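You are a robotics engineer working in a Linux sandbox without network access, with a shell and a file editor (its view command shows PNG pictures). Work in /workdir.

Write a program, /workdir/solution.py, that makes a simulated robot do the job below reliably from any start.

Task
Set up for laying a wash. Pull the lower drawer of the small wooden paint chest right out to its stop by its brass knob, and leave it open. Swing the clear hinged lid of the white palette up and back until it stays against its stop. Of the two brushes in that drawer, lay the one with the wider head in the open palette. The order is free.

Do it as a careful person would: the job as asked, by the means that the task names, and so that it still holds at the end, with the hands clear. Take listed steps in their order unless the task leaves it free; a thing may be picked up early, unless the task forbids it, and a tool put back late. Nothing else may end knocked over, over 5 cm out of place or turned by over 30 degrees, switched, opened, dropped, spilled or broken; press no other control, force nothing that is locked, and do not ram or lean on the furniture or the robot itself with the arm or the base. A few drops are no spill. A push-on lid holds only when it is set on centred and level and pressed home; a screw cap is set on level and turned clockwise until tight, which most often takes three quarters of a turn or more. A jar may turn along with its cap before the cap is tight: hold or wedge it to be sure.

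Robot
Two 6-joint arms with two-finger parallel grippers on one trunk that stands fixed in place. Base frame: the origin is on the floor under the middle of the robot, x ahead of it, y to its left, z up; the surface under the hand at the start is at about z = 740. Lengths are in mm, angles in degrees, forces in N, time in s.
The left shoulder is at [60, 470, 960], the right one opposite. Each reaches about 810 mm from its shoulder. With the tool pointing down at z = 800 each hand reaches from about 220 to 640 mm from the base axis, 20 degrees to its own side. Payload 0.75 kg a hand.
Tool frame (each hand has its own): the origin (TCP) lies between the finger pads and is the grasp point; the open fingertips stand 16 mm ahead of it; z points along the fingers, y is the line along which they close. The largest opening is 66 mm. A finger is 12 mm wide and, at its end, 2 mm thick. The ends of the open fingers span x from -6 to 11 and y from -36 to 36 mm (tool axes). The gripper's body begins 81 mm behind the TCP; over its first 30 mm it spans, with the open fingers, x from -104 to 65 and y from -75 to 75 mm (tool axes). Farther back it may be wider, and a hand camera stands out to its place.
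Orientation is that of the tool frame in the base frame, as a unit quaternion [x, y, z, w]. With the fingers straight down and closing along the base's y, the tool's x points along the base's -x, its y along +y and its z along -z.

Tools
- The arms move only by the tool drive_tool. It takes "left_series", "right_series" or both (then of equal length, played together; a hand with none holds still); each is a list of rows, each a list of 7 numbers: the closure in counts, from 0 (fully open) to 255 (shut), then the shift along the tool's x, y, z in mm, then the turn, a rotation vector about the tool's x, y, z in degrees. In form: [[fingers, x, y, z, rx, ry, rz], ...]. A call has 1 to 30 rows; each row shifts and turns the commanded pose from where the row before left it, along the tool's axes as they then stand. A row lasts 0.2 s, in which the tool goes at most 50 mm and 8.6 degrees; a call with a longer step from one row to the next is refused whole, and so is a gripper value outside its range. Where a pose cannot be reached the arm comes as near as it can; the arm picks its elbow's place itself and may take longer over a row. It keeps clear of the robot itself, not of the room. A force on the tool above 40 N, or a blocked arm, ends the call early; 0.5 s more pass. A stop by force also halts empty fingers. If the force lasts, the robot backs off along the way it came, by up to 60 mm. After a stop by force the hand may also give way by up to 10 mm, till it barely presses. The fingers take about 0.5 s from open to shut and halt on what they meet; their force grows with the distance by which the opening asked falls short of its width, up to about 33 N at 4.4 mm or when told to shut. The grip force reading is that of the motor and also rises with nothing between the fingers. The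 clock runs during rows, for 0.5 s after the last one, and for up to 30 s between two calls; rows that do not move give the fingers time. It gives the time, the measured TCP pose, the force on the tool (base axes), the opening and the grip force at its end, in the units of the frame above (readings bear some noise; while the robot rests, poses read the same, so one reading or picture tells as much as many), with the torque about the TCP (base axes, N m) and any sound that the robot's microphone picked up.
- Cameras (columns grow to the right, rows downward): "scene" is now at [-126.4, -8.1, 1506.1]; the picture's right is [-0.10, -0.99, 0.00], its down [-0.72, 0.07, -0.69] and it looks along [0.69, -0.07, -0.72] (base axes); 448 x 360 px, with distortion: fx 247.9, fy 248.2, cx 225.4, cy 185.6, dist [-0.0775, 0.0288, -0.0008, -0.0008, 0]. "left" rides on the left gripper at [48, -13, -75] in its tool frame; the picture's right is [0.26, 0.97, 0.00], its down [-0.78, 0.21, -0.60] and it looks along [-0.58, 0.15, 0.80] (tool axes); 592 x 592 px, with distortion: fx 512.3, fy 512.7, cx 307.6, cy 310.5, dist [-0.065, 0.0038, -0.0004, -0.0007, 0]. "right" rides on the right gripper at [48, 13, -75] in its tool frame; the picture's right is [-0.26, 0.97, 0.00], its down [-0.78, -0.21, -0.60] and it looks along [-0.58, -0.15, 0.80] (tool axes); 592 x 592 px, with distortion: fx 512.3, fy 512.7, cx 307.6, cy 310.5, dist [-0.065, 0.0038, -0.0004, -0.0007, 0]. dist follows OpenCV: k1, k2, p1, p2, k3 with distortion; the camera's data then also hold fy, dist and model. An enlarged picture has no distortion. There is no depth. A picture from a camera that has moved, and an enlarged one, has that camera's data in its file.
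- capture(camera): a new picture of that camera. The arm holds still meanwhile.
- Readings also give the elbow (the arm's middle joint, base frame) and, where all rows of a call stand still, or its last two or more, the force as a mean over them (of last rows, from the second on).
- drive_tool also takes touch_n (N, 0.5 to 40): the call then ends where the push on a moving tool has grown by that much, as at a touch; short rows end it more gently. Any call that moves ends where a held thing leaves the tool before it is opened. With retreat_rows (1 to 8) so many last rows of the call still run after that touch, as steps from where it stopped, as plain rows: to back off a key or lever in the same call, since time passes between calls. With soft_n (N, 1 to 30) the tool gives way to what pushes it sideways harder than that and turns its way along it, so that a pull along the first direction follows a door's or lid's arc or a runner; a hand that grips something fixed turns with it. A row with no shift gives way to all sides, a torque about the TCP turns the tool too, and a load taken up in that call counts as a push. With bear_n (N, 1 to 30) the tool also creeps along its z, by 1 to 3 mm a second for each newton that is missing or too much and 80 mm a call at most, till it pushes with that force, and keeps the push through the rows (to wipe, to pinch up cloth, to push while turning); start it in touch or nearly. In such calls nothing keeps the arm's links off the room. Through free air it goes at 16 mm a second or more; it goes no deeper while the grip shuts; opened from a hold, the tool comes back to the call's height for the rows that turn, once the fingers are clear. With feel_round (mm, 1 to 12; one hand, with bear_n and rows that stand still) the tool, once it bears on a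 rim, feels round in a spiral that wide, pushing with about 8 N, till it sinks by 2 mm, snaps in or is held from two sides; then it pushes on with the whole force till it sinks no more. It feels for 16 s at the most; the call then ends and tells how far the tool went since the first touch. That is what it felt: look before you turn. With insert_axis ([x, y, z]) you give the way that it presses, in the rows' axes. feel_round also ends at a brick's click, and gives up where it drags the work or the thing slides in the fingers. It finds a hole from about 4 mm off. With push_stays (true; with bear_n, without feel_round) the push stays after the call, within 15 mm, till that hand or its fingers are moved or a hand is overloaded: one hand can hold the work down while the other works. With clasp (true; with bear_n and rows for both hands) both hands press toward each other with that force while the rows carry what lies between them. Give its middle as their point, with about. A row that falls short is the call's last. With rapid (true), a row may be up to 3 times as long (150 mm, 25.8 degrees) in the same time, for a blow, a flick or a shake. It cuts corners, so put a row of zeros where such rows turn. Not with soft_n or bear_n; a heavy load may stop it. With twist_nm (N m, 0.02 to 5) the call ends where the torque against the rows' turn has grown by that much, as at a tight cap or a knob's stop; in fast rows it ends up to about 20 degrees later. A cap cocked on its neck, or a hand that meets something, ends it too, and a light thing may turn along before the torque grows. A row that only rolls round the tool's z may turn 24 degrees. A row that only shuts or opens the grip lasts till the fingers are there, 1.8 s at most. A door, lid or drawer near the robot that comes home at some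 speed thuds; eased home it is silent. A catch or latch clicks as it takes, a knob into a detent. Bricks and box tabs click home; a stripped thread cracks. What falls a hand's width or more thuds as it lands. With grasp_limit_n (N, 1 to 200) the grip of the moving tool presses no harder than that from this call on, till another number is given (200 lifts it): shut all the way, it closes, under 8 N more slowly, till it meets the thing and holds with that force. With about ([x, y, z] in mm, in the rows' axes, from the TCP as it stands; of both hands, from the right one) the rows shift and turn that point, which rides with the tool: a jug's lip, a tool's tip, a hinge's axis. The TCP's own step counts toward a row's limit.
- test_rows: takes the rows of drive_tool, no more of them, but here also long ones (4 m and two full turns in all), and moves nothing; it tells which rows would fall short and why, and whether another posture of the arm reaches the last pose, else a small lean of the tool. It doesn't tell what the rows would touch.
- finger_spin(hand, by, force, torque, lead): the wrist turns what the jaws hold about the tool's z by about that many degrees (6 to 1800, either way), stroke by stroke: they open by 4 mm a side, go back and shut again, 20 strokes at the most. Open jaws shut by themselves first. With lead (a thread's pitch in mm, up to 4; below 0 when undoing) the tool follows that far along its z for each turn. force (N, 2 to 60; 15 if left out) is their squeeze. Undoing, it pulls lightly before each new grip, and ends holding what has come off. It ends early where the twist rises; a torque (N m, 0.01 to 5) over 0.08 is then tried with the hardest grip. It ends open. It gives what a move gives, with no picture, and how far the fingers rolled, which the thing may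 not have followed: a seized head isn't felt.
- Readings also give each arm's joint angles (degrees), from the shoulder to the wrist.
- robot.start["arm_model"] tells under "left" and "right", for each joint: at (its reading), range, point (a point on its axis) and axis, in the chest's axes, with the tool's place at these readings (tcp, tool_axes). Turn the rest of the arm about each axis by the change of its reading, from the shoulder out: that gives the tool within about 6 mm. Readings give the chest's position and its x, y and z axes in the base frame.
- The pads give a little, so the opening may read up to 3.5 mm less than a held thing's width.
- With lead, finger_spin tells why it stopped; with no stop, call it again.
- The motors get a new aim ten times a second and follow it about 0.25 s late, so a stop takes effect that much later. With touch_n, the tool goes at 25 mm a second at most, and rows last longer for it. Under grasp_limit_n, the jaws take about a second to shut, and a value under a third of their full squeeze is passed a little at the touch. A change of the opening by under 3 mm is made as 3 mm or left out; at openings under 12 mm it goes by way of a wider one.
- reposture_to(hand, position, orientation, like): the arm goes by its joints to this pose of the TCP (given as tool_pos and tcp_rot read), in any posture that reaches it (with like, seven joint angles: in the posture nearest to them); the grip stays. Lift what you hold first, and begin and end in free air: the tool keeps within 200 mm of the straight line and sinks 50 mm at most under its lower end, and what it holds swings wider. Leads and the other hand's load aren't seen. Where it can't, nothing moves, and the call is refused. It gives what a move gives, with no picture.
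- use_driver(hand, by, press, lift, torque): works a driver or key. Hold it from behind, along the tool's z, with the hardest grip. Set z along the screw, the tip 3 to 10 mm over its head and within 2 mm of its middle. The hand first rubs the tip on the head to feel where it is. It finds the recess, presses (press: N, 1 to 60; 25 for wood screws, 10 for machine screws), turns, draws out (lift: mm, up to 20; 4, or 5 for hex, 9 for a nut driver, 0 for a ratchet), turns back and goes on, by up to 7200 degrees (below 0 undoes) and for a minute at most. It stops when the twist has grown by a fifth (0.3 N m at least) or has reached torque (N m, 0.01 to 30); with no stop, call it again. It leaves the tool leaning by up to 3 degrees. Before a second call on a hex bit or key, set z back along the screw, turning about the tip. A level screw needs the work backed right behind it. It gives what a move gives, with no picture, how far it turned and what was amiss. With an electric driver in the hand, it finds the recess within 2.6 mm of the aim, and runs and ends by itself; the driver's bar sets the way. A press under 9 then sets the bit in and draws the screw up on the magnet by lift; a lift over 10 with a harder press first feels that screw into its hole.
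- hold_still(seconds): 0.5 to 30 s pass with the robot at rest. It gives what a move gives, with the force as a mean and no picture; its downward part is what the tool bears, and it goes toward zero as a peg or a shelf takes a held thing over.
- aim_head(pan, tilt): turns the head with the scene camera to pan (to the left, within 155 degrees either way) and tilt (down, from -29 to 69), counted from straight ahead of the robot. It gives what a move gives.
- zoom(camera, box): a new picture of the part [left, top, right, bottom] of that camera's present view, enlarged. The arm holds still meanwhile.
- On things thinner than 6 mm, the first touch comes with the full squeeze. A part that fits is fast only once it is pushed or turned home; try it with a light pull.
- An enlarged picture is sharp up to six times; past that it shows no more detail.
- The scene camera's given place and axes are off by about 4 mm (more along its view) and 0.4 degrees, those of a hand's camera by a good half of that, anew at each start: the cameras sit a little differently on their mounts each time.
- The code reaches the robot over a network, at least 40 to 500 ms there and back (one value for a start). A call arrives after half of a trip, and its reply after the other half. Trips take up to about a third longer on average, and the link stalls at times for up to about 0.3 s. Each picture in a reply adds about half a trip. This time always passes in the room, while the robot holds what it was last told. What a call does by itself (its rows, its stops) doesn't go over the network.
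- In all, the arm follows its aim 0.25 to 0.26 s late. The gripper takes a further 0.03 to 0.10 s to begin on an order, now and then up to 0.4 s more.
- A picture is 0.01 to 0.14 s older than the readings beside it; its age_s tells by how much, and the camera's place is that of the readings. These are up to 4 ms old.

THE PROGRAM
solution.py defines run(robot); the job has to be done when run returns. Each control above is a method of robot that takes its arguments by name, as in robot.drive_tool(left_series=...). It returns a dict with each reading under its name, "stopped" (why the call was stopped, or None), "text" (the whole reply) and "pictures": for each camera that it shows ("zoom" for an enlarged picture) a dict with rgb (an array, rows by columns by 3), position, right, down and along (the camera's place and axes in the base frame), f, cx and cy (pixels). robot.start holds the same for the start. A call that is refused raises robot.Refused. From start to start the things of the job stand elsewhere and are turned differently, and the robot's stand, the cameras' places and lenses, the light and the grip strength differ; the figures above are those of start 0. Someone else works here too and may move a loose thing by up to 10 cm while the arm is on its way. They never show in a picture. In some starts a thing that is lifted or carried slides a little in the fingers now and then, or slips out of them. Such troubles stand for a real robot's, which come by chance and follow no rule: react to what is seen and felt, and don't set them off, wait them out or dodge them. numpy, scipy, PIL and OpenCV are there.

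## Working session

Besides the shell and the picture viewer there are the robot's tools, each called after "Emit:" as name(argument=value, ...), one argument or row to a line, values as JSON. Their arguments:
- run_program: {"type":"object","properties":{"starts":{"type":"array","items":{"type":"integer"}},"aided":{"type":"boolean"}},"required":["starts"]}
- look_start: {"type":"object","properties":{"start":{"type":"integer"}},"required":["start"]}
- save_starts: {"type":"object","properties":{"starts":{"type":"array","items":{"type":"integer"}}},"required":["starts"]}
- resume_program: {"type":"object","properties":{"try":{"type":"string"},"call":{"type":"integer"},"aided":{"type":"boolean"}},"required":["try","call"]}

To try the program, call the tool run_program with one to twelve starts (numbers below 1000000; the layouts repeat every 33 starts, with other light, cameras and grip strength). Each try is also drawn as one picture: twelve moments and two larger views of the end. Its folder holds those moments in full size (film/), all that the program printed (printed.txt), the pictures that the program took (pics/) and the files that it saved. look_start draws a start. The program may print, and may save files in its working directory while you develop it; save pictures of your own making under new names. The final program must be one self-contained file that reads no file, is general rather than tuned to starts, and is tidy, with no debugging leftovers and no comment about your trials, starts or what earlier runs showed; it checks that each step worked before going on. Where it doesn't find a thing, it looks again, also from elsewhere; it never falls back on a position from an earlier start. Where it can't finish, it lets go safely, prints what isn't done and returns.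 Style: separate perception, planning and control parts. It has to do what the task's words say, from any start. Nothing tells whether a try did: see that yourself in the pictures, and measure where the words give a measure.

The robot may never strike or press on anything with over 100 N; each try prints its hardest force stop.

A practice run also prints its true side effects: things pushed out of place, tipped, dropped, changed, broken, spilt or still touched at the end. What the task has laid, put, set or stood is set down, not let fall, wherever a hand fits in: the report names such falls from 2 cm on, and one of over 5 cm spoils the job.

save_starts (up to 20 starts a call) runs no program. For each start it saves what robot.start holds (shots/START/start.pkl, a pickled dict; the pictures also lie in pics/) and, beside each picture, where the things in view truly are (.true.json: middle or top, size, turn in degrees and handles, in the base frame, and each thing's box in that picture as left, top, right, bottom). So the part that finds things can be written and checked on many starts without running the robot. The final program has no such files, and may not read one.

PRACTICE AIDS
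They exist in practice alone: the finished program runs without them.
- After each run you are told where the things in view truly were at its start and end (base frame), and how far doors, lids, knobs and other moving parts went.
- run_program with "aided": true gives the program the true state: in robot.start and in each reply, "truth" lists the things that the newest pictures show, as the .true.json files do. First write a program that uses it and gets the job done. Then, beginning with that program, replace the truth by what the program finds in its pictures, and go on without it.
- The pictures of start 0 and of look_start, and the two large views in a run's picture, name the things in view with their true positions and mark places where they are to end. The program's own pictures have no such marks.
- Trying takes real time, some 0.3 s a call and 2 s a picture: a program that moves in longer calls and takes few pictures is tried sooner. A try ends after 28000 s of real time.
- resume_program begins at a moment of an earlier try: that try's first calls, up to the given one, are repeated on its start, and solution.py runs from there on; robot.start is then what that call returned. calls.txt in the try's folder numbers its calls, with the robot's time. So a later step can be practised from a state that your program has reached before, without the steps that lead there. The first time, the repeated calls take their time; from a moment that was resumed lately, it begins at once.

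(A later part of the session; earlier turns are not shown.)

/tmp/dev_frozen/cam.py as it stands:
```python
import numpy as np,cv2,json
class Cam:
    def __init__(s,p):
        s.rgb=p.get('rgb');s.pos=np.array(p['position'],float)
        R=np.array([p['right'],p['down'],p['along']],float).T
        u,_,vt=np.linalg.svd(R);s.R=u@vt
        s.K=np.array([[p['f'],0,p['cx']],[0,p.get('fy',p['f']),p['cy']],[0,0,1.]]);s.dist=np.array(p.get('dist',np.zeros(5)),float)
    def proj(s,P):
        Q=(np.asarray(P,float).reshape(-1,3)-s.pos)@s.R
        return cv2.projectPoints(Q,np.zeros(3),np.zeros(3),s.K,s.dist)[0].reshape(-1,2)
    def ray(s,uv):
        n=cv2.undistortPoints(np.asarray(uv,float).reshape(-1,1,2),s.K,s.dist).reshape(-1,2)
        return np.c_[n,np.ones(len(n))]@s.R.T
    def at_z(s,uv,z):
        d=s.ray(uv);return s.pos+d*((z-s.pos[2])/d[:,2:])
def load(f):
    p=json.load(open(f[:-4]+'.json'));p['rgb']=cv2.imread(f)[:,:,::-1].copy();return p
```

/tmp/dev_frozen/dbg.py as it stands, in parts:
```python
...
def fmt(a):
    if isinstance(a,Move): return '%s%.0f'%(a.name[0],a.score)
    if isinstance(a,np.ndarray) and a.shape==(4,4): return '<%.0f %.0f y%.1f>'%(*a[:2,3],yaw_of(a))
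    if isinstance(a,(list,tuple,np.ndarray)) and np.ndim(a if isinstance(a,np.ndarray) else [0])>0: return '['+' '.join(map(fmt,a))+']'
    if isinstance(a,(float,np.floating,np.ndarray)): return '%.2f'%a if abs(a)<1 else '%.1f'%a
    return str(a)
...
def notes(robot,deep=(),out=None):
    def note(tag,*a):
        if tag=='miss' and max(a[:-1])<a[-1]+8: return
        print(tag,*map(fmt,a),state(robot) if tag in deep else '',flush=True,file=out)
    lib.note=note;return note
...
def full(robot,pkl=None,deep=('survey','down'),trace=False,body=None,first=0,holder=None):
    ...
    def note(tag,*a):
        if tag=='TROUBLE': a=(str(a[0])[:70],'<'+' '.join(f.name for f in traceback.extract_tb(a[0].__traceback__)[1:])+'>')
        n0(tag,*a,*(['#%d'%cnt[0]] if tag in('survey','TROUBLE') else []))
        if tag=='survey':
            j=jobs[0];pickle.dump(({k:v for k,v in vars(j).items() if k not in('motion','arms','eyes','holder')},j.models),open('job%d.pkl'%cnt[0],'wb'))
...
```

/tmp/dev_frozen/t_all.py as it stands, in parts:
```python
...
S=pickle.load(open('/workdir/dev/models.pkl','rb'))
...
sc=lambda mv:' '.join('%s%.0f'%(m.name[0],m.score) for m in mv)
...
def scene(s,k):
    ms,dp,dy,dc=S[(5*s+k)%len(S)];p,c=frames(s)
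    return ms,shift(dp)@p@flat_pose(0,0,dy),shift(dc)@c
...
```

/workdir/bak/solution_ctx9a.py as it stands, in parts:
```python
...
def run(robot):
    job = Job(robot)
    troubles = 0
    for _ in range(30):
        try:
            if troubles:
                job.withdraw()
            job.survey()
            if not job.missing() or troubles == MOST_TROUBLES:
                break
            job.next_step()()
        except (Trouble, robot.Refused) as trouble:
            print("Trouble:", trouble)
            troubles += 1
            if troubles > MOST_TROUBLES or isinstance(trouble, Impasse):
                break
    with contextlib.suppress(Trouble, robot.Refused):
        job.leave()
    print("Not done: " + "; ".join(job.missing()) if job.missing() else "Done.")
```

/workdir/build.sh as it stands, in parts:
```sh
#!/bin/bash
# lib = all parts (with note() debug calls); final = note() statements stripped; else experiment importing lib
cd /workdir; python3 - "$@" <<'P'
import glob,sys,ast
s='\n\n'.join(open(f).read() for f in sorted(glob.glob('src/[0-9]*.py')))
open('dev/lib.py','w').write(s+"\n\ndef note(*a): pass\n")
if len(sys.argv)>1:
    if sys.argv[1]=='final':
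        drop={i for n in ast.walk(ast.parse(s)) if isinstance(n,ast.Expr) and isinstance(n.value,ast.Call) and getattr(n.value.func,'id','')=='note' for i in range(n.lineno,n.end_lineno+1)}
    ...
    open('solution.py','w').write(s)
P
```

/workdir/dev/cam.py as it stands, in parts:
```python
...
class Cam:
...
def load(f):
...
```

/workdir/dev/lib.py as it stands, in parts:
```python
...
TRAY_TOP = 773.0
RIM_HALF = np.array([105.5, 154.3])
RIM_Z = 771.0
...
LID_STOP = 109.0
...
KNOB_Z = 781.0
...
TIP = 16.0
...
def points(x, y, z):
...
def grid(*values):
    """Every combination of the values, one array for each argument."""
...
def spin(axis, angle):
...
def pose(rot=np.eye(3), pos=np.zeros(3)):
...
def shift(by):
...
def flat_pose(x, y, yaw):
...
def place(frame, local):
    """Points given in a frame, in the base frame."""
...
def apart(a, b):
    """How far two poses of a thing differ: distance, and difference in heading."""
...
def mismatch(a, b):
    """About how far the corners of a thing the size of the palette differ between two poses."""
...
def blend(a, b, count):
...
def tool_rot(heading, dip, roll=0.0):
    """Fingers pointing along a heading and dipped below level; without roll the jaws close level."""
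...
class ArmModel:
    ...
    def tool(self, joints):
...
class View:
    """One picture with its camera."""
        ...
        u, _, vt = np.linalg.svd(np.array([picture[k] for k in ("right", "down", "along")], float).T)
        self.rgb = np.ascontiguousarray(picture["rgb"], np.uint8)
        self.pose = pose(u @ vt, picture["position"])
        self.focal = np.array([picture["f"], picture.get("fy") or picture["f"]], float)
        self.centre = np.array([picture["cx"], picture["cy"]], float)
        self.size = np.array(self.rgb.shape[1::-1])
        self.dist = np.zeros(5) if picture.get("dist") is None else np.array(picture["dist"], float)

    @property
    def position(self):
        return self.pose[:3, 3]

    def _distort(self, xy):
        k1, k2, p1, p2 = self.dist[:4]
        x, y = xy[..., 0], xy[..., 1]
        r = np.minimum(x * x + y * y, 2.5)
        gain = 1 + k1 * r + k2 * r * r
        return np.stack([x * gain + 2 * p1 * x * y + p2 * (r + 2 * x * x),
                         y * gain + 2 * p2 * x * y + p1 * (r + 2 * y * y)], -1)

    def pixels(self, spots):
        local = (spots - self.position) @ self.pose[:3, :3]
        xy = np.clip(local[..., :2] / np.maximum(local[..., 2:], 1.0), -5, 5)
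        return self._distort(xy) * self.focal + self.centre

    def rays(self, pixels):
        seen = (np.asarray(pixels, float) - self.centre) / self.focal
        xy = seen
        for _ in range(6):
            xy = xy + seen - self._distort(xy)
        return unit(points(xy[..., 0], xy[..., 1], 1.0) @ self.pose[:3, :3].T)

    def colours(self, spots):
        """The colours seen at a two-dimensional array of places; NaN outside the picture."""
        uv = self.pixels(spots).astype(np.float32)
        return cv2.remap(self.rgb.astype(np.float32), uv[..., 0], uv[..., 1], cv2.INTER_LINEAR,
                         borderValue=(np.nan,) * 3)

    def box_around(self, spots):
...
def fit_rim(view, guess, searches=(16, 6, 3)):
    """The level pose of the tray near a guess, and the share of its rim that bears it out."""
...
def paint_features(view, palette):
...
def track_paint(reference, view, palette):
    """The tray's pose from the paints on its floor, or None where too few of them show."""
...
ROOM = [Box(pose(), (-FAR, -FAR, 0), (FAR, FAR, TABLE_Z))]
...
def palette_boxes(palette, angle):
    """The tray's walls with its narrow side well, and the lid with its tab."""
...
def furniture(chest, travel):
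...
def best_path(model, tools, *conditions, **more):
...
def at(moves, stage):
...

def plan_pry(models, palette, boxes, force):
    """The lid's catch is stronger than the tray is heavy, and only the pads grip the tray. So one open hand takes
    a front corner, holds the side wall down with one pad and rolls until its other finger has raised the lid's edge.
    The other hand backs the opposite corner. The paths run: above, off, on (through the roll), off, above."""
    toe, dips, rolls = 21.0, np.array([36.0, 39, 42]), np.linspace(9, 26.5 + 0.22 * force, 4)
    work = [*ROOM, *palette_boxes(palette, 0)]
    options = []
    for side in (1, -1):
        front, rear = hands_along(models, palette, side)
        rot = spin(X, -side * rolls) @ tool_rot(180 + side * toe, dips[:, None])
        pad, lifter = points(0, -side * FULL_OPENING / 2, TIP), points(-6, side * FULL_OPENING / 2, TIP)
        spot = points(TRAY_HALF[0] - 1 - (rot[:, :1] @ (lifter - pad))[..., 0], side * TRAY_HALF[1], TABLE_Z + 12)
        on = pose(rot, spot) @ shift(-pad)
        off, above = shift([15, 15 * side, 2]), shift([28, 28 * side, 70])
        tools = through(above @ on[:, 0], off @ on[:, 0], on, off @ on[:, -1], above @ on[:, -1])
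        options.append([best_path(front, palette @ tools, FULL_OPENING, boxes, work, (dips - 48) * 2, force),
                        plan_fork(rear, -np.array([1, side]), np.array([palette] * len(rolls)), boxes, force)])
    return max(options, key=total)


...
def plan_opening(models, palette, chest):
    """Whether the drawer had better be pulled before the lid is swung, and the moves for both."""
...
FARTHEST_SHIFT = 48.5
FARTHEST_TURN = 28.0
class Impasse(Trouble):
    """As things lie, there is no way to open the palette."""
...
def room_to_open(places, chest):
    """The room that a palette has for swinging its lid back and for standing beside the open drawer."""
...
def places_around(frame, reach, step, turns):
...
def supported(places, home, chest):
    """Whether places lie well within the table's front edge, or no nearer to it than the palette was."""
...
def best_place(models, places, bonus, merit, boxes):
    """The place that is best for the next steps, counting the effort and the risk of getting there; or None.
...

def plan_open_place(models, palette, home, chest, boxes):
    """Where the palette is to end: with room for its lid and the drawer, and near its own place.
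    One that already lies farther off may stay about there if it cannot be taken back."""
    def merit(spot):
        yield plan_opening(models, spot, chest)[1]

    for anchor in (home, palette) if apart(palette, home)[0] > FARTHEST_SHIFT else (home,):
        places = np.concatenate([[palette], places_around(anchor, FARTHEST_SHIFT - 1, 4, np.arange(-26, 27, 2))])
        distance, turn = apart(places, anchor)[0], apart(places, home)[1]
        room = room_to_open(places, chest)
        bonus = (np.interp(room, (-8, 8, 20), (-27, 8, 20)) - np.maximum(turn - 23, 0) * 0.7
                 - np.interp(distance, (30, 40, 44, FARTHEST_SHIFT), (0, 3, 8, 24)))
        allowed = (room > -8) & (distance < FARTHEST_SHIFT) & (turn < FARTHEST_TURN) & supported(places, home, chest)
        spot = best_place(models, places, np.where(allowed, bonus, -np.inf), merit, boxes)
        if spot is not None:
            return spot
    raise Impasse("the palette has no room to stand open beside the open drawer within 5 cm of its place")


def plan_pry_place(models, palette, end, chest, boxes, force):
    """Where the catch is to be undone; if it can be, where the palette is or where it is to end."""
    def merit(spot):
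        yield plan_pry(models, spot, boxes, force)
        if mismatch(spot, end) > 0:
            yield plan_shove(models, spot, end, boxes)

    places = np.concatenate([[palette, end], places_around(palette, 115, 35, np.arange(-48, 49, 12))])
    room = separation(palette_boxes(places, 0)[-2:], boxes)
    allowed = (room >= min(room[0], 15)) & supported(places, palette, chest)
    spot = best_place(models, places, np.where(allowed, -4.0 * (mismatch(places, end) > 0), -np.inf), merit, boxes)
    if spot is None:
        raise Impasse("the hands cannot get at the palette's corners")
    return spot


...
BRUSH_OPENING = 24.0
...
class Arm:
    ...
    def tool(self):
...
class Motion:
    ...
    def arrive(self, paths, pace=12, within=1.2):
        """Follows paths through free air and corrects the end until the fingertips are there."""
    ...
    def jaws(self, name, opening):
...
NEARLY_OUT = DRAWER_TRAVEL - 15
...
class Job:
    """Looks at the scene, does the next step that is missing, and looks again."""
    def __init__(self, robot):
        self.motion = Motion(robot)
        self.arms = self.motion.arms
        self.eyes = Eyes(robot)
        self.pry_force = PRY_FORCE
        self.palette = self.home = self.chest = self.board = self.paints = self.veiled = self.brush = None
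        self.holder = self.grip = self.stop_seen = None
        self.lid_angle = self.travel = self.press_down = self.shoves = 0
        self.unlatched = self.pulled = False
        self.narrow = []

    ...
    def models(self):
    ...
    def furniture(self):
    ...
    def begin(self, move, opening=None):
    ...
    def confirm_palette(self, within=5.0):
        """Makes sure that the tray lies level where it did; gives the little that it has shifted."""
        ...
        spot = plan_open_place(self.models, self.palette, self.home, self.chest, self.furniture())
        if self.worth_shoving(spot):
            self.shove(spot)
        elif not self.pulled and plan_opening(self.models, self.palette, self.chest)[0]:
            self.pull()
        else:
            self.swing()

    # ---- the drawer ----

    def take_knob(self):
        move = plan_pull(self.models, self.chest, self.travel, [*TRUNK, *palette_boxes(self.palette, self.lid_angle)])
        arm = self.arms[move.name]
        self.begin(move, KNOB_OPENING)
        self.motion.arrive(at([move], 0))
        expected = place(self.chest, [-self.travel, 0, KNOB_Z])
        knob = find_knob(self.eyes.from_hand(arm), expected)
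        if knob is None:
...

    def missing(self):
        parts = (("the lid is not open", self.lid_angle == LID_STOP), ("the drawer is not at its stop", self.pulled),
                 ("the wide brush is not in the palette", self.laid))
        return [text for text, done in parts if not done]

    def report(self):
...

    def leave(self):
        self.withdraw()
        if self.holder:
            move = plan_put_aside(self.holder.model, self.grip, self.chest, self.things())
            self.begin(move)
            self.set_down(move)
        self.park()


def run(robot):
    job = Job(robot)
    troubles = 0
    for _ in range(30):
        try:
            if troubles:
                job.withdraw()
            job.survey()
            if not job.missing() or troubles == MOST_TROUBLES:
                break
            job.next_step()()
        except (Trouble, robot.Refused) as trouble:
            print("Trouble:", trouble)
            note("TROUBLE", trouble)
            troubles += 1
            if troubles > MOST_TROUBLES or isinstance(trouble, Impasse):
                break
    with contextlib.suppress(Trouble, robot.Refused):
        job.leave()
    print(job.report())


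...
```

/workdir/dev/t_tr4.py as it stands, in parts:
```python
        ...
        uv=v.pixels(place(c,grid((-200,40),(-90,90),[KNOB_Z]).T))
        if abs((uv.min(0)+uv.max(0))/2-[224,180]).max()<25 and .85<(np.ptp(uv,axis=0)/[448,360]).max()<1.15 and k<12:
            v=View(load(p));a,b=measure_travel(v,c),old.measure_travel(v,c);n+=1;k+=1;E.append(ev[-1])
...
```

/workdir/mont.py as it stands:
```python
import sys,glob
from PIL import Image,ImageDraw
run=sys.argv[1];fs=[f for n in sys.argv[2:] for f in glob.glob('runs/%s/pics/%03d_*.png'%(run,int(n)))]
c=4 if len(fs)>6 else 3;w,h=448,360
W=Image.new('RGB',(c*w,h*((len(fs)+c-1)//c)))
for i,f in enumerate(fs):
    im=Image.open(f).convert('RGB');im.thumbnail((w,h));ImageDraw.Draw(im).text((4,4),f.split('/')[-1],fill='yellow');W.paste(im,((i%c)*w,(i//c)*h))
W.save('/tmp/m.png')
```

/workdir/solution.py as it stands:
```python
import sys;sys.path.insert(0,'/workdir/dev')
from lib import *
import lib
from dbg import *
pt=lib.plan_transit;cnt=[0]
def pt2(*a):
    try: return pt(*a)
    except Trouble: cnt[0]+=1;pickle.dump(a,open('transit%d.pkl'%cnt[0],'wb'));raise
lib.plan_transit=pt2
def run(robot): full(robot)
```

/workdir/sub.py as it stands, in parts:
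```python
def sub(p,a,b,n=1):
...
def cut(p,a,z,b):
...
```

```bash
cd /workdir/dev; export OMP_NUM_THREADS=1 OPENBLAS_NUM_THREADS=1; sed -i 's/max()<25 and .85</max()<25 and .7</; s/max()<1.15/max()<1.3/' t_tr4.py; ls ../runs/071_start125/pics | head -8; python3 - <<'P'
from dbg import *
import glob,json
from PIL import Image
d='/workdir/runs/071_start125'
f=max(glob.glob(d+'/job*.pkl'),key=lambda s:int(s.split('job')[1][:-4]));c=pickle.load(open(f,'rb'))[0]['chest']
for p in sorted(glob.glob(d+'/pics/*_zoom.png'))[:9]:
    j=json.load(open(p[:-3]+'json'));j['rgb']=np.zeros((360,448,3));v=View(j)
    uv=v.pixels(place(c,grid((-200,40),(-90,90),[KNOB_Z]).T));print(p[-12:],Image.open(p).size,(uv.min(0)+uv.max(0))/2,np.ptp(uv,axis=0))
P
```

```text
000_left.json
000_left.png
000_right.json
000_right.png
000_scene.json
000_scene.png
007_scene.json
007_scene.png
008_zoom.png (448, 358) [234.4 285.4] [236.7 182.2]
010_zoom.png (448, 358) [461.1  15.4] [221.7 170.7]
011_zoom.png (448, 358) [458.8  12.7] [223.6 172.1]
012_zoom.png (448, 358) [458.8  12.7] [223.6 172.1]
013_zoom.png (448, 358) [458.8  12.7] [223.6 172.1]
015_zoom.png (448, 358) [234.4 285.4] [236.7 182.2]
016_zoom.png (448, 358) [282.1 390.9] [224.4 172.8]
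017_zoom.png (448, 358) [224.6 184.3] [337.2 259.6]
060_zoom.png (448, 358) [458.8  12.7] [223.6 172.1]
```

```bash
cd /workdir/dev; export OMP_NUM_THREADS=1 OPENBLAS_NUM_THREADS=1; python3 t_tr4.py 2>&1 | tail -20
```

```text
/workdir/runs/064_start104/pics/285_zoom.png 158.0 156.0 (np.float32(0.23969689), np.float32(0.01633428)) 0.23269694
/workdir/runs/064_start104/pics/356_zoom.png 156.0 154.0 (np.float32(0.24339193), np.float32(0.022351302)) 0.23921803
/workdir/runs/070_start120/pics/315_zoom.png 154.0 153.0 (np.float32(0.23848268), np.float32(0.03317052)) 0.23724604
/workdir/runs/071_start126/pics/232_zoom.png 155.0 154.0 (np.float32(0.21963736), np.float32(0.021426663)) 0.21664268
/workdir/runs/071_start126/pics/294_zoom.png 154.0 151.0 (np.float32(0.22103316), np.float32(0.025845528)) 0.2106195
/workdir/runs/071_start146/pics/267_zoom.png 155.0 153.0 (np.float32(0.22225773), np.float32(0.022909999)) 0.21780138
/workdir/runs/071_start146/pics/307_zoom.png 153.0 152.0 (np.float32(0.22149393), np.float32(0.025717065)) 0.21828876
88 [[0.21 0.  ]
 [0.21 0.01]
 [0.23 0.02]
 [0.24 0.04]
 [0.24 0.05]]
```

```bash
cd /workdir && ./build.sh final && awk 'length>120' solution.py; grep -n "note(" solution.py; cp solution.py bak/solution_ctx9b.py && mkdir -p bak/ctx9b && cp src/*.py bak/ctx9b/
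```

```text
(no output)
```

Emit:
run_program(
  starts=[174,175,176,177,178,179,180,181,182,183,184,185],
)

```text
start 174: the program ran to its end; ended at 753 s after 265 calls; force stops 0; side effects: none; picture: runs/082_start174/film.png
truly, at the start (base frame, mm): lower paint drawer middle [734.0, -241.0, 769.0], slid to 0.0 (shut 0.0, open 155.0); palette lid middle [404.0, 32.0, 784.0], turned to -0.0 degrees (shut 0.0, open 109.0); palette middle [405.0, 29.0, 756.0], turned 107.0 degrees
truly, at the end (base frame, mm): lower paint drawer middle [579.0, -255.0, 769.0], slid to 152.5 (shut 0.0, open 155.0); palette lid middle [480.0, -85.0, 853.0], turned to 109.0 degrees (shut 0.0, open 109.0); wide wash brush middle [398.0, 85.0, 750.0], turned -117.0 degrees; palette middle [382.0, 66.0, 756.0], turned 123.0 degrees
truly, parts that move: lower paint drawer slides from 0 (shut) to 155 (open) mm: 0 at the start, 0 to 155 on the way, 152.5 at the end; palette lid turns from 0 (shut) to 109 (open) degrees: -0 at the start, -0 to 109 on the way, 109 at the end; upper paint drawer slides from 0 (shut) to 155 (open) mm: 0 at the start, 0 to 0 on the way, 0 at the end; bucket handle turns from -36 (shut) to 100 (open) degrees: -36 at the start, -36 to -36 on the way, -36 at the end
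Done.

start 175: the program ran to its end; ended at 711 s after 246 calls; force stops 0; side effects: none; picture: runs/082_start175/film.png
truly, at the start (base frame, mm): lower paint drawer middle [834.0, -241.0, 769.0], slid to 0.0 (shut 0.0, open 155.0); palette lid middle [451.0, -10.0, 784.0], turned to -0.0 degrees (shut 0.0, open 109.0); palette middle [450.0, -7.0, 756.0], turned -70.0 degrees
truly, at the end (base frame, mm): lower paint drawer middle [678.0, -256.0, 769.0], slid to 153.8 (shut 0.0, open 155.0); palette lid middle [380.0, 162.0, 853.0], turned to 109.0 degrees (shut 0.0, open 109.0); wide wash brush middle [440.0, -1.0, 752.0], turned -127.0 degrees; palette middle [451.0, -3.0, 756.0], turned -67.0 degrees
truly, parts that move: lower paint drawer slides from 0 (shut) to 155 (open) mm: 0 at the start, 0 to 155 on the way, 153.8 at the end; palette lid turns from 0 (shut) to 109 (open) degrees: -0 at the start, -0 to 109 on the way, 109 at the end; upper paint drawer slides from 0 (shut) to 155 (open) mm: 0 at the start, 0 to 0 on the way, 0 at the end
Done.

start 176: the program ran to its end; ended at 1088 s after 332 calls; force stops 2, the hardest at 40 N; side effects: none; picture: runs/082_start176/film.png
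truly, at the start (base frame, mm): lower paint drawer middle [834.0, -241.0, 769.0], slid to 0.0 (shut 0.0, open 155.0); palette lid middle [508.0, 198.0, 784.0], turned to -0.0 degrees (shut 0.0, open 109.0); palette middle [508.0, 201.0, 756.0], turned -87.0 degrees
truly, at the end (base frame, mm): lower paint drawer middle [676.0, -256.0, 769.0], slid to 154.8 (shut 0.0, open 155.0); palette lid middle [473.0, 386.0, 853.0], turned to 109.0 degrees (shut 0.0, open 109.0); wide wash brush middle [490.0, 200.0, 750.0], turned 156.0 degrees; palette middle [505.0, 208.0, 756.0], turned -80.0 degrees
truly, parts that move: lower paint drawer slides from 0 (shut) to 155 (open) mm: 0 at the start, 0 to 155 on the way, 154.8 at the end; palette lid turns from 0 (shut) to 109 (open) degrees: -0 at the start, -0 to 109 on the way, 109 at the end; upper paint drawer slides from 0 (shut) to 155 (open) mm: 0 at the start, 0 to 0 on the way, 0 at the end
Trouble: stopped in row 17 (right hand): the force on the tool passed its limit at 40 N (the readings are from after the stop); the commanded pose is now the measured one
Trouble: stopped in row 17 (left hand): the force on the tool passed its limit at 40 N (the readings are from after the stop); the commanded pose is now the measured one
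Done.

start 177: the program ran to its end; ended at 692 s after 250 calls; force stops 0; side effects: none; picture: runs/082_start177/film.png
truly, at the start (base frame, mm): lower paint drawer middle [735.0, -290.0, 769.0], slid to 0.0 (shut 0.0, open 155.0); palette lid middle [394.0, 142.0, 784.0], turned to -0.0 degrees (shut 0.0, open 109.0); palette middle [397.0, 143.0, 756.0], turned -161.0 degrees
truly, at the end (base frame, mm): lower paint drawer middle [578.0, -305.0, 769.0], slid to 153.5 (shut 0.0, open 155.0); palette lid middle [566.0, 203.0, 853.0], turned to 109.0 degrees (shut 0.0, open 109.0); wide wash brush middle [398.0, 153.0, 752.0], turned 140.0 degrees; palette middle [397.0, 141.0, 756.0], turned -160.0 degrees
truly, parts that move: lower paint drawer slides from 0 (shut) to 155 (open) mm: 0 at the start, 0 to 155 on the way, 153.5 at the end; palette lid turns from 0 (shut) to 109 (open) degrees: -0 at the start, -0 to 109 on the way, 109 at the end; upper paint drawer slides from 0 (shut) to 155 (open) mm: 0 at the start, 0 to 0 on the way, 0 at the end
Done.

start 178: the program ran to its end; ended at 737 s after 284 calls; force stops 0; side effects: none; picture: runs/082_start178/film.png
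truly, at the start (base frame, mm): lower paint drawer middle [734.0, -191.0, 769.0], slid to 0.0 (shut 0.0, open 155.0); palette lid middle [390.0, 104.0, 784.0], turned to -0.0 degrees (shut 0.0, open 109.0); palette middle [387.0, 103.0, 756.0], turned 32.0 degrees
truly, at the end (base frame, mm): lower paint drawer middle [576.0, -207.0, 769.0], slid to 155.0 (shut 0.0, open 155.0); palette lid middle [222.0, 101.0, 853.0], turned to 109.0 degrees (shut 0.0, open 109.0); wide wash brush middle [377.0, 120.0, 750.0], turned -94.0 degrees; palette middle [399.0, 134.0, 756.0], turned 11.0 degrees
truly, parts that move: lower paint drawer slides from 0 (shut) to 155 (open) mm: 0 at the start, 0 to 155 on the way, 155 at the end; palette lid turns from 0 (shut) to 109 (open) degrees: -0 at the start, -0 to 109 on the way, 109 at the end; upper paint drawer slides from 0 (shut) to 155 (open) mm: 0 at the start, 0 to 0 on the way, 0 at the end; dryer switch slides from 0 (shut) to 12 (open) mm: 0 at the start, 0 to 0 on the way, 0 at the end
Done.

start 179: the program ran to its end; ended at 756 s after 278 calls; force stops 0; side effects: none; picture: runs/082_start179/film.png
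truly, at the start (base frame, mm): lower paint drawer middle [734.0, -291.0, 769.0], slid to 0.0 (shut 0.0, open 155.0); palette lid middle [417.0, 100.0, 784.0], turned to -0.0 degrees (shut 0.0, open 109.0); palette middle [414.0, 99.0, 756.0], turned 28.0 degrees
truly, at the end (base frame, mm): lower paint drawer middle [577.0, -304.0, 769.0], slid to 153.0 (shut 0.0, open 155.0); palette lid middle [264.0, 9.0, 853.0], turned to 109.0 degrees (shut 0.0, open 109.0); wide wash brush middle [426.0, 82.0, 751.0], turned -44.0 degrees; palette middle [423.0, 94.0, 756.0], turned 28.0 degrees
truly, parts that move: lower paint drawer slides from 0 (shut) to 155 (open) mm: 0 at the start, 0 to 155 on the way, 153 at the end; palette lid turns from 0 (shut) to 109 (open) degrees: -0 at the start, -0 to 109 on the way, 109 at the end; upper paint drawer slides from 0 (shut) to 155 (open) mm: 0 at the start, 0 to 0 on the way, 0 at the end; easel frame turns from 0 (shut) to 7 (open) degrees: 0 at the start, 0 to 0 on the way, 0 at the end
Done.

start 180: the program ran to its end; ended at 832 s after 265 calls; force stops 0; side effects: none; picture: runs/082_start180/film.png
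truly, at the start (base frame, mm): lower paint drawer middle [784.0, -191.0, 769.0], slid to 0.0 (shut 0.0, open 155.0); palette lid middle [414.0, 217.0, 784.0], turned to -0.0 degrees (shut 0.0, open 109.0); palette middle [416.0, 220.0, 756.0], turned -128.0 degrees
truly, at the end (base frame, mm): lower paint drawer middle [627.0, -206.0, 769.0], slid to 154.2 (shut 0.0, open 155.0); palette lid middle [525.0, 364.0, 853.0], turned to 109.0 degrees (shut 0.0, open 109.0); wide wash brush middle [402.0, 236.0, 750.0], turned 146.0 degrees; palette middle [417.0, 220.0, 756.0], turned -127.0 degrees
truly, parts that move: lower paint drawer slides from 0 (shut) to 155 (open) mm: 0 at the start, 0 to 155 on the way, 154.2 at the end; palette lid turns from 0 (shut) to 109 (open) degrees: -0 at the start, -0 to 109 on the way, 109 at the end; upper paint drawer slides from 0 (shut) to 155 (open) mm: 0 at the start, 0 to 0 on the way, 0 at the end
Done.

start 181: the program ran to its end; ended at 712 s after 258 calls; force stops 0; side effects: none; picture: runs/082_start181/film.png
truly, at the start (base frame, mm): lower paint drawer middle [785.0, -240.0, 769.0], slid to 0.0 (shut 0.0, open 155.0); palette lid middle [403.0, 29.0, 784.0], turned to -0.0 degrees (shut 0.0, open 109.0); palette middle [404.0, 32.0, 756.0], turned -110.0 degrees
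truly, at the end (base frame, mm): lower paint drawer middle [628.0, -255.0, 769.0], slid to 154.8 (shut 0.0, open 155.0); palette lid middle [509.0, 211.0, 853.0], turned to 109.0 degrees (shut 0.0, open 109.0); wide wash brush middle [372.0, 59.0, 751.0], turned -52.0 degrees; palette middle [403.0, 65.0, 756.0], turned -126.0 degrees
truly, parts that move: lower paint drawer slides from 0 (shut) to 155 (open) mm: 0 at the start, 0 to 155 on the way, 154.8 at the end; palette lid turns from 0 (shut) to 109 (open) degrees: -0 at the start, -0 to 109 on the way, 109 at the end; upper paint drawer slides from 0 (shut) to 155 (open) mm: 0 at the start, 0 to 0 on the way, 0 at the end; bucket handle turns from -36 (shut) to 100 (open) degrees: -36 at the start, -36 to -36 on the way, -36 at the end
Done.

start 182: the program ran to its end; ended at 872 s after 285 calls; force stops 0; side effects: palette was pushed out of place; picture: runs/082_start182/film.png
truly, at the start (base frame, mm): lower paint drawer middle [785.0, -340.0, 769.0], slid to 0.0 (shut 0.0, open 155.0); palette lid middle [380.0, 41.0, 784.0], turned to -0.0 degrees (shut 0.0, open 109.0); palette middle [380.0, 44.0, 756.0], turned -93.0 degrees
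truly, at the end (base frame, mm): lower paint drawer middle [627.0, -354.0, 769.0], slid to 155.0 (shut 0.0, open 155.0); palette lid middle [389.0, 175.0, 853.0], turned to 109.0 degrees (shut 0.0, open 109.0); wide wash brush middle [327.0, 9.0, 750.0], turned -42.0 degrees; palette middle [352.0, -2.0, 756.0], turned -102.0 degrees
truly, parts that move: lower paint drawer slides from 0 (shut) to 155 (open) mm: 0 at the start, 0 to 155 on the way, 155 at the end; palette lid turns from 0 (shut) to 109 (open) degrees: -0 at the start, -0 to 109 on the way, 109 at the end; upper paint drawer slides from 0 (shut) to 155 (open) mm: 0 at the start, 0 to 0 on the way, 0 at the end
Not done: the palette is not back in its place

start 183: the program ran to its end; ended at 757 s after 242 calls; force stops 0; side effects: none; picture: runs/082_start183/film.png
truly, at the start (base frame, mm): lower paint drawer middle [734.0, -291.0, 769.0], slid to 0.0 (shut 0.0, open 155.0); palette lid middle [468.0, 75.0, 784.0], turned to -0.0 degrees (shut 0.0, open 109.0); palette middle [471.0, 76.0, 756.0], turned -173.0 degrees
truly, at the end (base frame, mm): lower paint drawer middle [577.0, -305.0, 769.0], slid to 154.6 (shut 0.0, open 155.0); palette lid middle [649.0, 105.0, 853.0], turned to 109.0 degrees (shut 0.0, open 109.0); wide wash brush middle [462.0, 100.0, 750.0], turned -52.0 degrees; palette middle [471.0, 77.0, 756.0], turned -171.0 degrees
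truly, parts that move: lower paint drawer slides from 0 (shut) to 155 (open) mm: 0 at the start, 0 to 155 on the way, 154.6 at the end; palette lid turns from 0 (shut) to 109 (open) degrees: -0 at the start, -0 to 109 on the way, 109 at the end; upper paint drawer slides from 0 (shut) to 155 (open) mm: 0 at the start, 0 to 0 on the way, 0 at the end
Done.

start 184: the program ran to its end; ended at 728 s after 281 calls; force stops 0; side effects: none; picture: runs/082_start184/film.png
truly, at the start (base frame, mm): lower paint drawer middle [784.0, -291.0, 769.0], slid to 0.0 (shut 0.0, open 155.0); palette lid middle [461.0, 19.0, 784.0], turned to -0.0 degrees (shut 0.0, open 109.0); palette middle [458.0, 18.0, 756.0], turned 28.0 degrees
truly, at the end (base frame, mm): lower paint drawer middle [627.0, -306.0, 769.0], slid to 154.7 (shut 0.0, open 155.0); palette lid middle [299.0, -67.0, 853.0], turned to 109.0 degrees (shut 0.0, open 109.0); wide wash brush middle [432.0, 8.0, 753.0], turned -43.0 degrees; palette middle [452.0, 28.0, 756.0], turned 32.0 degrees
truly, parts that move: lower paint drawer slides from 0 (shut) to 155 (open) mm: 0 at the start, 0 to 155 on the way, 154.7 at the end; palette lid turns from 0 (shut) to 109 (open) degrees: -0 at the start, -0 to 109 on the way, 109 at the end; upper paint drawer slides from 0 (shut) to 155 (open) mm: 0 at the start, 0 to 0 on the way, 0 at the end; easel frame turns from 0 (shut) to 7 (open) degrees: 0 at the start, 0 to 0 on the way, 0 at the end
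Trouble: stopped in row 12 (right hand): the held thing left the tool; the commanded pose is now the measured one
Done.

start 185: the program ran to its end; ended at 947 s after 316 calls; force stops 0; side effects: none; picture: runs/082_start185/film.png
truly, at the start (base frame, mm): lower paint drawer middle [835.0, -240.0, 769.0], slid to 0.0 (shut 0.0, open 155.0); palette lid middle [451.0, 180.0, 784.0], turned to -0.0 degrees (shut 0.0, open 109.0); palette middle [448.0, 180.0, 756.0], turned -2.0 degrees
truly, at the end (base frame, mm): lower paint drawer middle [679.0, -254.0, 769.0], slid to 153.2 (shut 0.0, open 155.0); palette lid middle [275.0, 109.0, 853.0], turned to 109.0 degrees (shut 0.0, open 109.0); wide wash brush middle [451.0, 159.0, 751.0], turned 140.0 degrees; palette middle [443.0, 173.0, 756.0], turned 21.0 degrees
truly, parts that move: lower paint drawer slides from 0 (shut) to 155 (open) mm: 0 at the start, 0 to 155 on the way, 153.2 at the end; palette lid turns from 0 (shut) to 109 (open) degrees: -0 at the start, -0 to 109 on the way, 109 at the end; upper paint drawer slides from 0 (shut) to 155 (open) mm: 0 at the start, 0 to 0 on the way, 0 at the end
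Done.
```

```bash
cd /workdir; cd dev; cat > t_trk.py <<'P'
# palette pose in every scene zoom of a run
from dbg import *
from cam import load
import glob,sys
d='/workdir/runs/'+sys.argv[1];g=flat_pose(*map(float,sys.argv[2:5]));ref=None
for f in sorted(glob.glob(d+'/pics/*_zoom.png')):
    v=View(load(f))
    if abs(v.pixels(place(g,RIM_Z*Z))-[224,180]).max()>110: continue
    if ref is None:
        g,s=fit_rim(v,g);ref=paint_features(v,g)
    p=track_paint(ref,v,g)
    if p is not None: g=p
    print(f[-12:-9],fmt(p),end='; ')
P
python3 t_trk.py 082_start182 380 44 -93
```

```text
011 <388 38 y-93.6>; 012 <388 38 y-93.6>; 013 <388 38 y-93.6>; 014 <388 38 y-93.6>; 058 <388 38 y-93.6>; 059 <388 38 y-93.6>; 060 <388 38 y-93.6>; 101 <388 38 y-93.6>; 102 <388 38 y-93.6>; 103 <388 38 y-93.6>; 114 <388 38 y-93.6>; 119 <388 38 y-93.6>; 136 <379 39 y-102.6>; 137 <379 39 y-102.7>; 147 <379 39 y-102.6>; 152 <379 39 y-102.6>; 167 <371 6 y-103.2>; 168 <371 6 y-103.2>; 178 <371 6 y-103.2>; 182 <371 6 y-103.2>; 191 <363 8 y-101.8>; 200 <363 7 y-101.6>; 201 <363 7 y-101.6>; 206 <363 7 y-101.6>; 209 <363 7 y-101.6>; 212 <363 7 y-101.6>; 217 <363 7 y-101.6>; 220 <363 6 y-101.5>; 225 <359 -8 y-102.0>; 250 <359 -9 y-102.2>; 251 <359 -9 y-102.2>; 252 <359 -9 y-102.2>; 262 <359 -9 y-102.2>; 285 <359 -9 y-102.2>; 286 <359 -9 y-102.2>; 287 <359 -9 y-102.2>; 312 <359 -9 y-102.2>; 320 <359 -9 y-102.2>; 322 <359 -9 y-102.2>; 323 <359 -9 y-102.2>; 327 <359 -9 y-102.2>; 
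```

```bash
cd /workdir && python3 mont.py 082_start182 119 152 182 191 217 220 225 250
```

```text
(no output)
```

View /tmp/m.png

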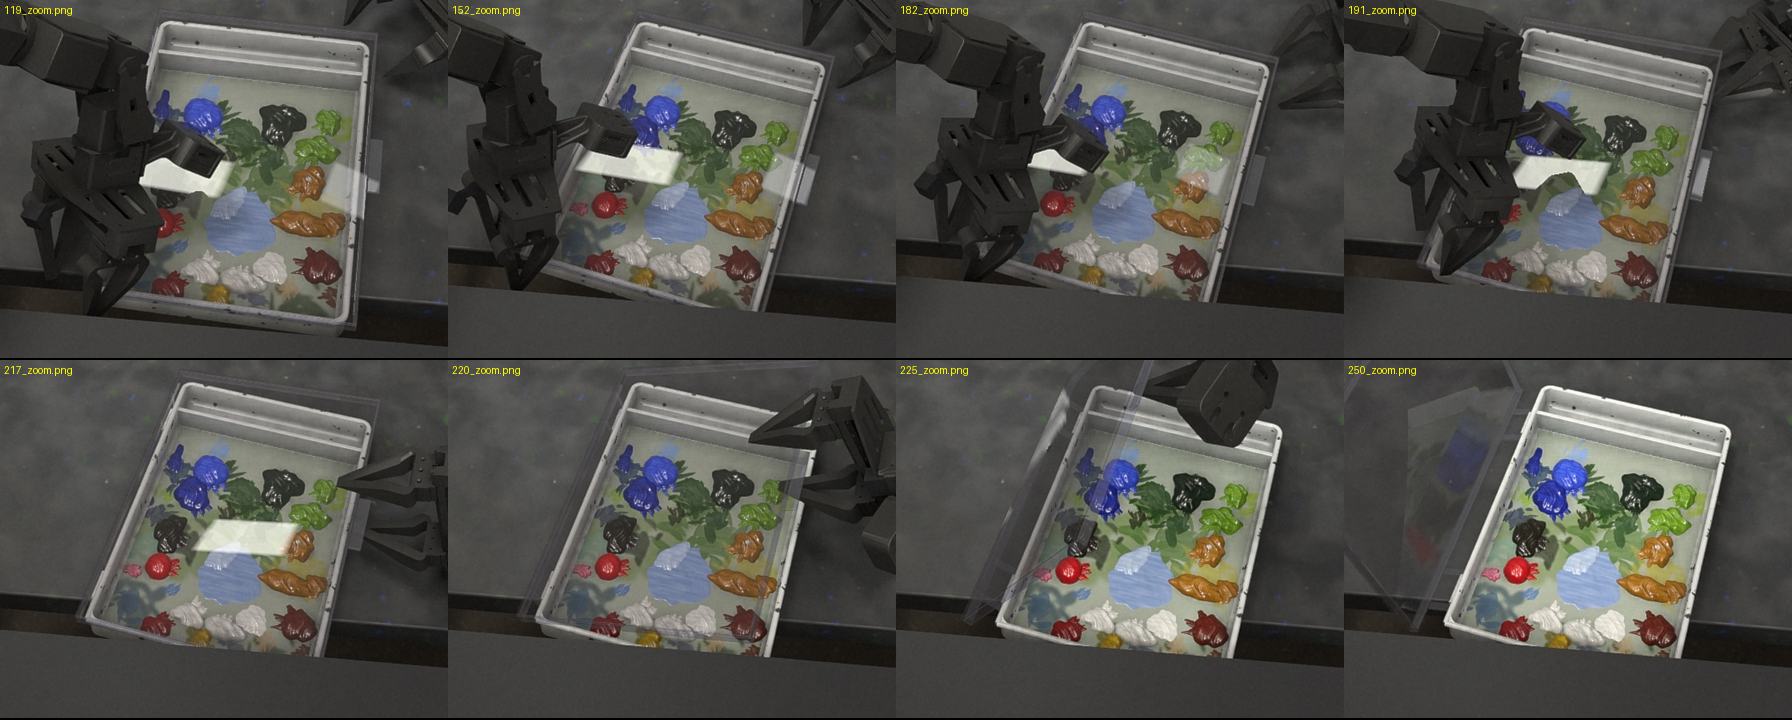

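```bash
cd /workdir; python3 - <<'P'
import glob,re,numpy as np
R=[]
for f in sorted(glob.glob('runs/0[5-8]*/notes.txt')):
    L=open(f).read().splitlines();last=None;ev=[];sw=''
    for l in L:
        m=re.match(r'survey <(-?\d+) (-?\d+) y(\S+)>',l)
        if m:
            p=np.array(m.groups(),float)
            if last is None: home=p
            elif 'swing' in ev:
                z=complex(*(p-last)[:2])*np.exp(-1j*np.radians(last[2]));s=int(f.split('start')[1].split('/')[0])
                R.append((abs(z),'%s L%d %s dx %.0f dy %.0f yaw %.1f  d %.0f->%.0f %s'%(f[5:-10],s%33,sw,z.real,z.imag,p[2]-last[2],np.hypot(*(last-home)[:2]),np.hypot(*(p-home)[:2]),'TROUBLE'*('TROUBLE' in ev))))
            last=p;ev=[]
        else:
            ev.append(l.split(' ')[0])
            if ev[-1]=='swing': sw=l[6:]
print(len(R),np.percentile([r[0] for r in R],[50,75,90,100]))
for r in sorted(R)[::-1][:22]: print(r[1])
P
```

```text
77 [ 1.41421356  3.16227766  7.46585247 24.18677324]
050_start26 L26 [r30 l38]  dx 24 dy 3 yaw 0.9  d 40->30 
071_start125 L26 [r29 l39]  dx 18 dy 1 yaw 0.2  d 42->32 
062_start50 L17 [r30 l37]  dx 17 dy 1 yaw -0.5  d 19->16 
070_start115 L16 [r27 l37]  dx 13 dy -2 yaw -0.1  d 29->27 
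064_start106 L7 [l31 r40]  dx 11 dy -1 yaw 0.1  d 29->19 
053_start41 L8 [r26 l41]  dx -4 dy -10 yaw -0.3  d 171->181 
071_start131 L32 [l31 r40]  dx 9 dy 4 yaw 0.6  d 7->16 
053_start47 L14 [r21]  dx -6 dy 6 yaw -1.5  d 9->15 TROUBLE
053_start41 L8 [r26 l41]  dx 0 dy -7 yaw -1.0  d 162->169 
062_start36 L3 [r17 l41]  dx 6 dy -1 yaw -1.9  d 5->2 
070_start123 L24 [r26 l17]  dx 6 dy -0 yaw 1.5  d 31->34 
053_start51 L18 [l20]  dx -1 dy 5 yaw 0.7  d 3->8 
053_start51 L18 [l20]  dx -0 dy 5 yaw 0.6  d 10->14 
071_start141 L9 [l24 r40]  dx 5 dy 0 yaw 1.6  d 42->47 
050_start9 L9 [l25 r40]  dx 5 dy 2 yaw 1.6  d 47->52 
053_start63 L30 [r24]  dx -1 dy 4 yaw 0.4  d 8->12 
050_start28 L28 [l18]  dx -1 dy 4 yaw 0.5  d 1->6 
062_start44 L11 [r17 l29]  dx 4 dy -1 yaw 1.4  d 5->6 
053_start42 L9 [l25 r40]  dx 4 dy 0 yaw 0.9  d 45->49 
053_start63 L30 [r25]  dx 2 dy 3 yaw 0.6  d 8->11 
053_start63 L30 [r24]  dx -0 dy 3 yaw 0.5  d 8->11 
053_start63 L30 [r24]  dx -0 dy 3 yaw 0.5  d 8->11 
```

```bash
cd /workdir && python3 - <<'P'
from sub import *
sub(P,'''def plan_pry(models''','''def plan_tow(models, start, goal, boxes):
    """One hand slides the open palette, pinched by a wall. The path runs: above, on at each pose of the way, above."""
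    walls = np.concatenate([flat_pose(RIM_HALF[0], np.array([-90, 0, 80]), 90),
                            flat_pose(*grid((0, 60), (RIM_HALF[1], -RIM_HALF[1])), 0)])
    wall, tilt, flip = grid(range(len(walls)), (0, -20, 20, -40, 40), (0, 180))
    on = walls[wall.astype(int)] @ pose(tool_rot(0, 90 + tilt, flip), (TRAY_TOP - 16) * Z) @ shift(-TIP * Z)
    way = np.array([start, *blend(start, goal, 4), goal])
    tools = shift(points(0, 0, [70, 0, 0, 0, 0, 70])) @ way @ on[:, None]
    work = [*ROOM, *palette_boxes(way, LID_STOP)]
    return max((best_path(model, tools, BRUSH_OPENING, boxes, work, 0.15 * abs(tilt)) for model in models.values()),
               key=score_of)


def plan_pry(models''')
cut(P,'''def plan_open_place(''','''def plan_pry_place(''','''def open_places(palette, anchor, home, chest):
    """The palette's present place and those around an anchor, and how well it would stand open at each."""
    places = np.concatenate([[palette], places_around(anchor, FARTHEST_SHIFT - 1, 4, np.arange(-26, 27, 2))])
    distance, turn = apart(places, anchor)[0], apart(places, home)[1]
    room = room_to_open(places, chest)
    bonus = (np.interp(room, (-8, 8, 20), (-27, 8, 20)) - np.maximum(turn - 23, 0) * 0.7
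             - np.interp(distance, (30, 40, 44, FARTHEST_SHIFT), (0, 3, 8, 24)))
    allowed = (room > -8) & (distance < FARTHEST_SHIFT) & (turn < FARTHEST_TURN) & supported(places, home, chest)
    return places, np.where(allowed, bonus, -np.inf)


def plan_open_place(models, palette, home, chest, boxes):
    """Where the palette is to end: with room for its lid and the drawer, and near its own place.
    One that already lies farther off and cannot be taken back shut is opened about there."""
    def merit(spot):
        yield plan_opening(models, spot, chest)[1]

    for anchor in (home, palette) if apart(palette, home)[0] > FARTHEST_SHIFT else (home,):
        spot = best_place(models, *open_places(palette, anchor, home, chest), merit, boxes)
        if spot is not None:
            return spot
    raise Impasse("the palette has no room to stand open beside the open drawer within 5 cm of its place")


def has_strayed(palette, home):
    return np.greater(apart(palette, home), (FARTHEST_SHIFT, FARTHEST_TURN + 1)).any()


def plan_return(models, palette, home, chest, boxes):
    places, bonus = open_places(palette, home, home, chest)
    return plan_tow(models, palette, places[(bonus - 0.1 * mismatch(places, palette)).argmax()], boxes)


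''')
sub(J,'''    # ---- the drawer ----
''','''    def put_back(self):
        self.returns += 1
        move = plan_return(self.models, self.palette, self.home, self.chest, self.furniture())
        self.begin(move, BRUSH_OPENING)
        self.motion.arrive(at([move], 0))
        self.confirm_palette()
        self.motion.arrive(at([move], 1), 7, within=2)
        self.motion.jaws(move.name, 0)
        note("tow", move, self.arms[move.name].width, self.models[move.name].tool(move.joints[4]) @ np.linalg.inv(self.models[move.name].tool(move.joints[1])) @ self.palette)
        self.motion.arrive(at([move], [2, 3, 4]), 5, within=3)
        self.motion.jaws(move.name, BRUSH_OPENING)
        self.motion.arrive(at([move], -1), 7, within=10)

    # ---- the drawer ----
''')
sub(J,"self.press_down = self.shoves = 0","self.press_down = self.shoves = self.returns = 0")
cut(J,'''    def missing(self):''','''    def leave(self):''','''    @property
    def in_place(self):
        return self.home is None or not has_strayed(self.palette, self.home)

    def missing(self):
        parts = {"the lid is not open": self.lid_angle == LID_STOP,
                 "the drawer is not at its stop": self.pulled,
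                 "the wide brush is not in the palette": self.laid,
                 "the palette is not back in its place": self.in_place}
        return [text for text, done in parts.items() if not done]

    def next_step(self):
        if any(arm.model is arm.nominal for arm in self.arms.values()):
            return self.calibrate
        if not self.lid_angle:
            return self.open_up if self.unlatched else self.unlatch
        if self.holder:
            return self.move_brush
        if not self.in_place and (self.returns < 3 or (self.pulled and self.laid)):
            return self.put_back
        return self.move_brush if self.travel > NEARLY_OUT and not self.laid else self.pull

''')
sub(J,'''    print(job.report())''','''    print("Not done: " + "; ".join(job.missing()) if job.missing() else "Done.")''')
P
cat > dev/e_tow.py <<'P'
from dbg import *
ns=Job.next_step;S={}
def n2(j):
    # once the lid is open, pretend that home lies elsewhere, then give the true home back
    if j.lid_angle and 'home' not in S:
        S['home']=j.home
        c=places_around(j.home,110,10,[-40,40]);c=c[apart(c,j.home)[0]>90]
        ok=np.minimum(room_to_open(c,j.chest),30)-1000*~supported(c,j.home,j.chest)-.01*apart(c,shift([430,60,0]))[0]
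        j.home=c[ok.argmax()];lib.note('FAKE',j.home)
    elif S.get('home') is not None and j.returns: j.home=S['home'];S['home']=None;j.returns=0
    return ns(j)
Job.next_step=n2
def run(robot): full(robot,deep=('survey','tow'))
P
./build.sh dev/e_tow.py
cd dev; cat > t_tow.py <<'P'
from t_all import *
r=np.random.default_rng(1);out=[]
for s in range(33):
    if s in(6,8): continue
    ms,h,c=scene(s,0);o=''
    for k in range(6):
        for _ in range(200):
            a=r.uniform(0,360);p=shift(spin(Z,a)@X*r.uniform(49,90))@h@flat_pose(0,0,r.uniform(-35,35))
            if room_to_open(p,c)>0 and supported(p,h,c): break
        o+=' '+sc([plan_return(ms,p,h,c,furniture(c,155*(k%2)))])
    print(s,o,end=' | ')
P
time python3 t_tow.py
```

```text
0  r25 r25 l24 r24 r25 r25 | 1  l25 l25 r24 l25 l25 r23 | 2  l25 l25 l25 l25 l25 l25 | 3  l24 l24 l24 l25 l25 l24 | 4  l25 l24 l24 l24 l24 l25 | 5  l23 l24 l24 l24 l25 l25 | 7  l25 l25 l25 l25 l24 l25 | 9  l25 l24 l24 l24 l25 l24 | 10  r24 r24 r23 l24 r24 r23 | 11  l24 l24 l24 l24 l25 l24 | 12  l25 l24 l25 l24 l25 l24 | 13  l24 l24 l24 l24 l24 l24 | 14  l25 l24 l24 l25 l25 l25 | 15  l25 l25 l24 l24 l25 l25 | 16  l24 l24 l24 r24 l24 r24 | 17  r24 r24 r24 r24 r24 r24 | 18  l25 l24 l25 l25 l25 l25 | 19  l24 l24 l25 l24 l25 l24 | 20  l25 l25 l24 l24 l25 l24 | 21  r24 l23 r24 r24 r24 l24 | 22  r23 r23 r23 r23 r23 r23 | 23  l25 l25 l25 l24 l24 l25 | 24  l25 l25 l24 l24 l24 l24 | 25  r24 r24 r24 l24 r24 r24 | 26  r24 r24 r24 r24 r24 r23 | 27  l24 l24 l24 l24 l24 l25 | 28  l25 l24 l25 l25 l25 l25 | 29  l25 l25 l24 l25 l25 l24 | 30  l24 l24 l24 l24 r24 l24 | 31  l21 l23 l21 l24 l24 l22 | 32  l24 l24 l24 l24 l25 l24 | 
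real	1m21.813s
user	1m13.501s
sys	0m8.443s
```

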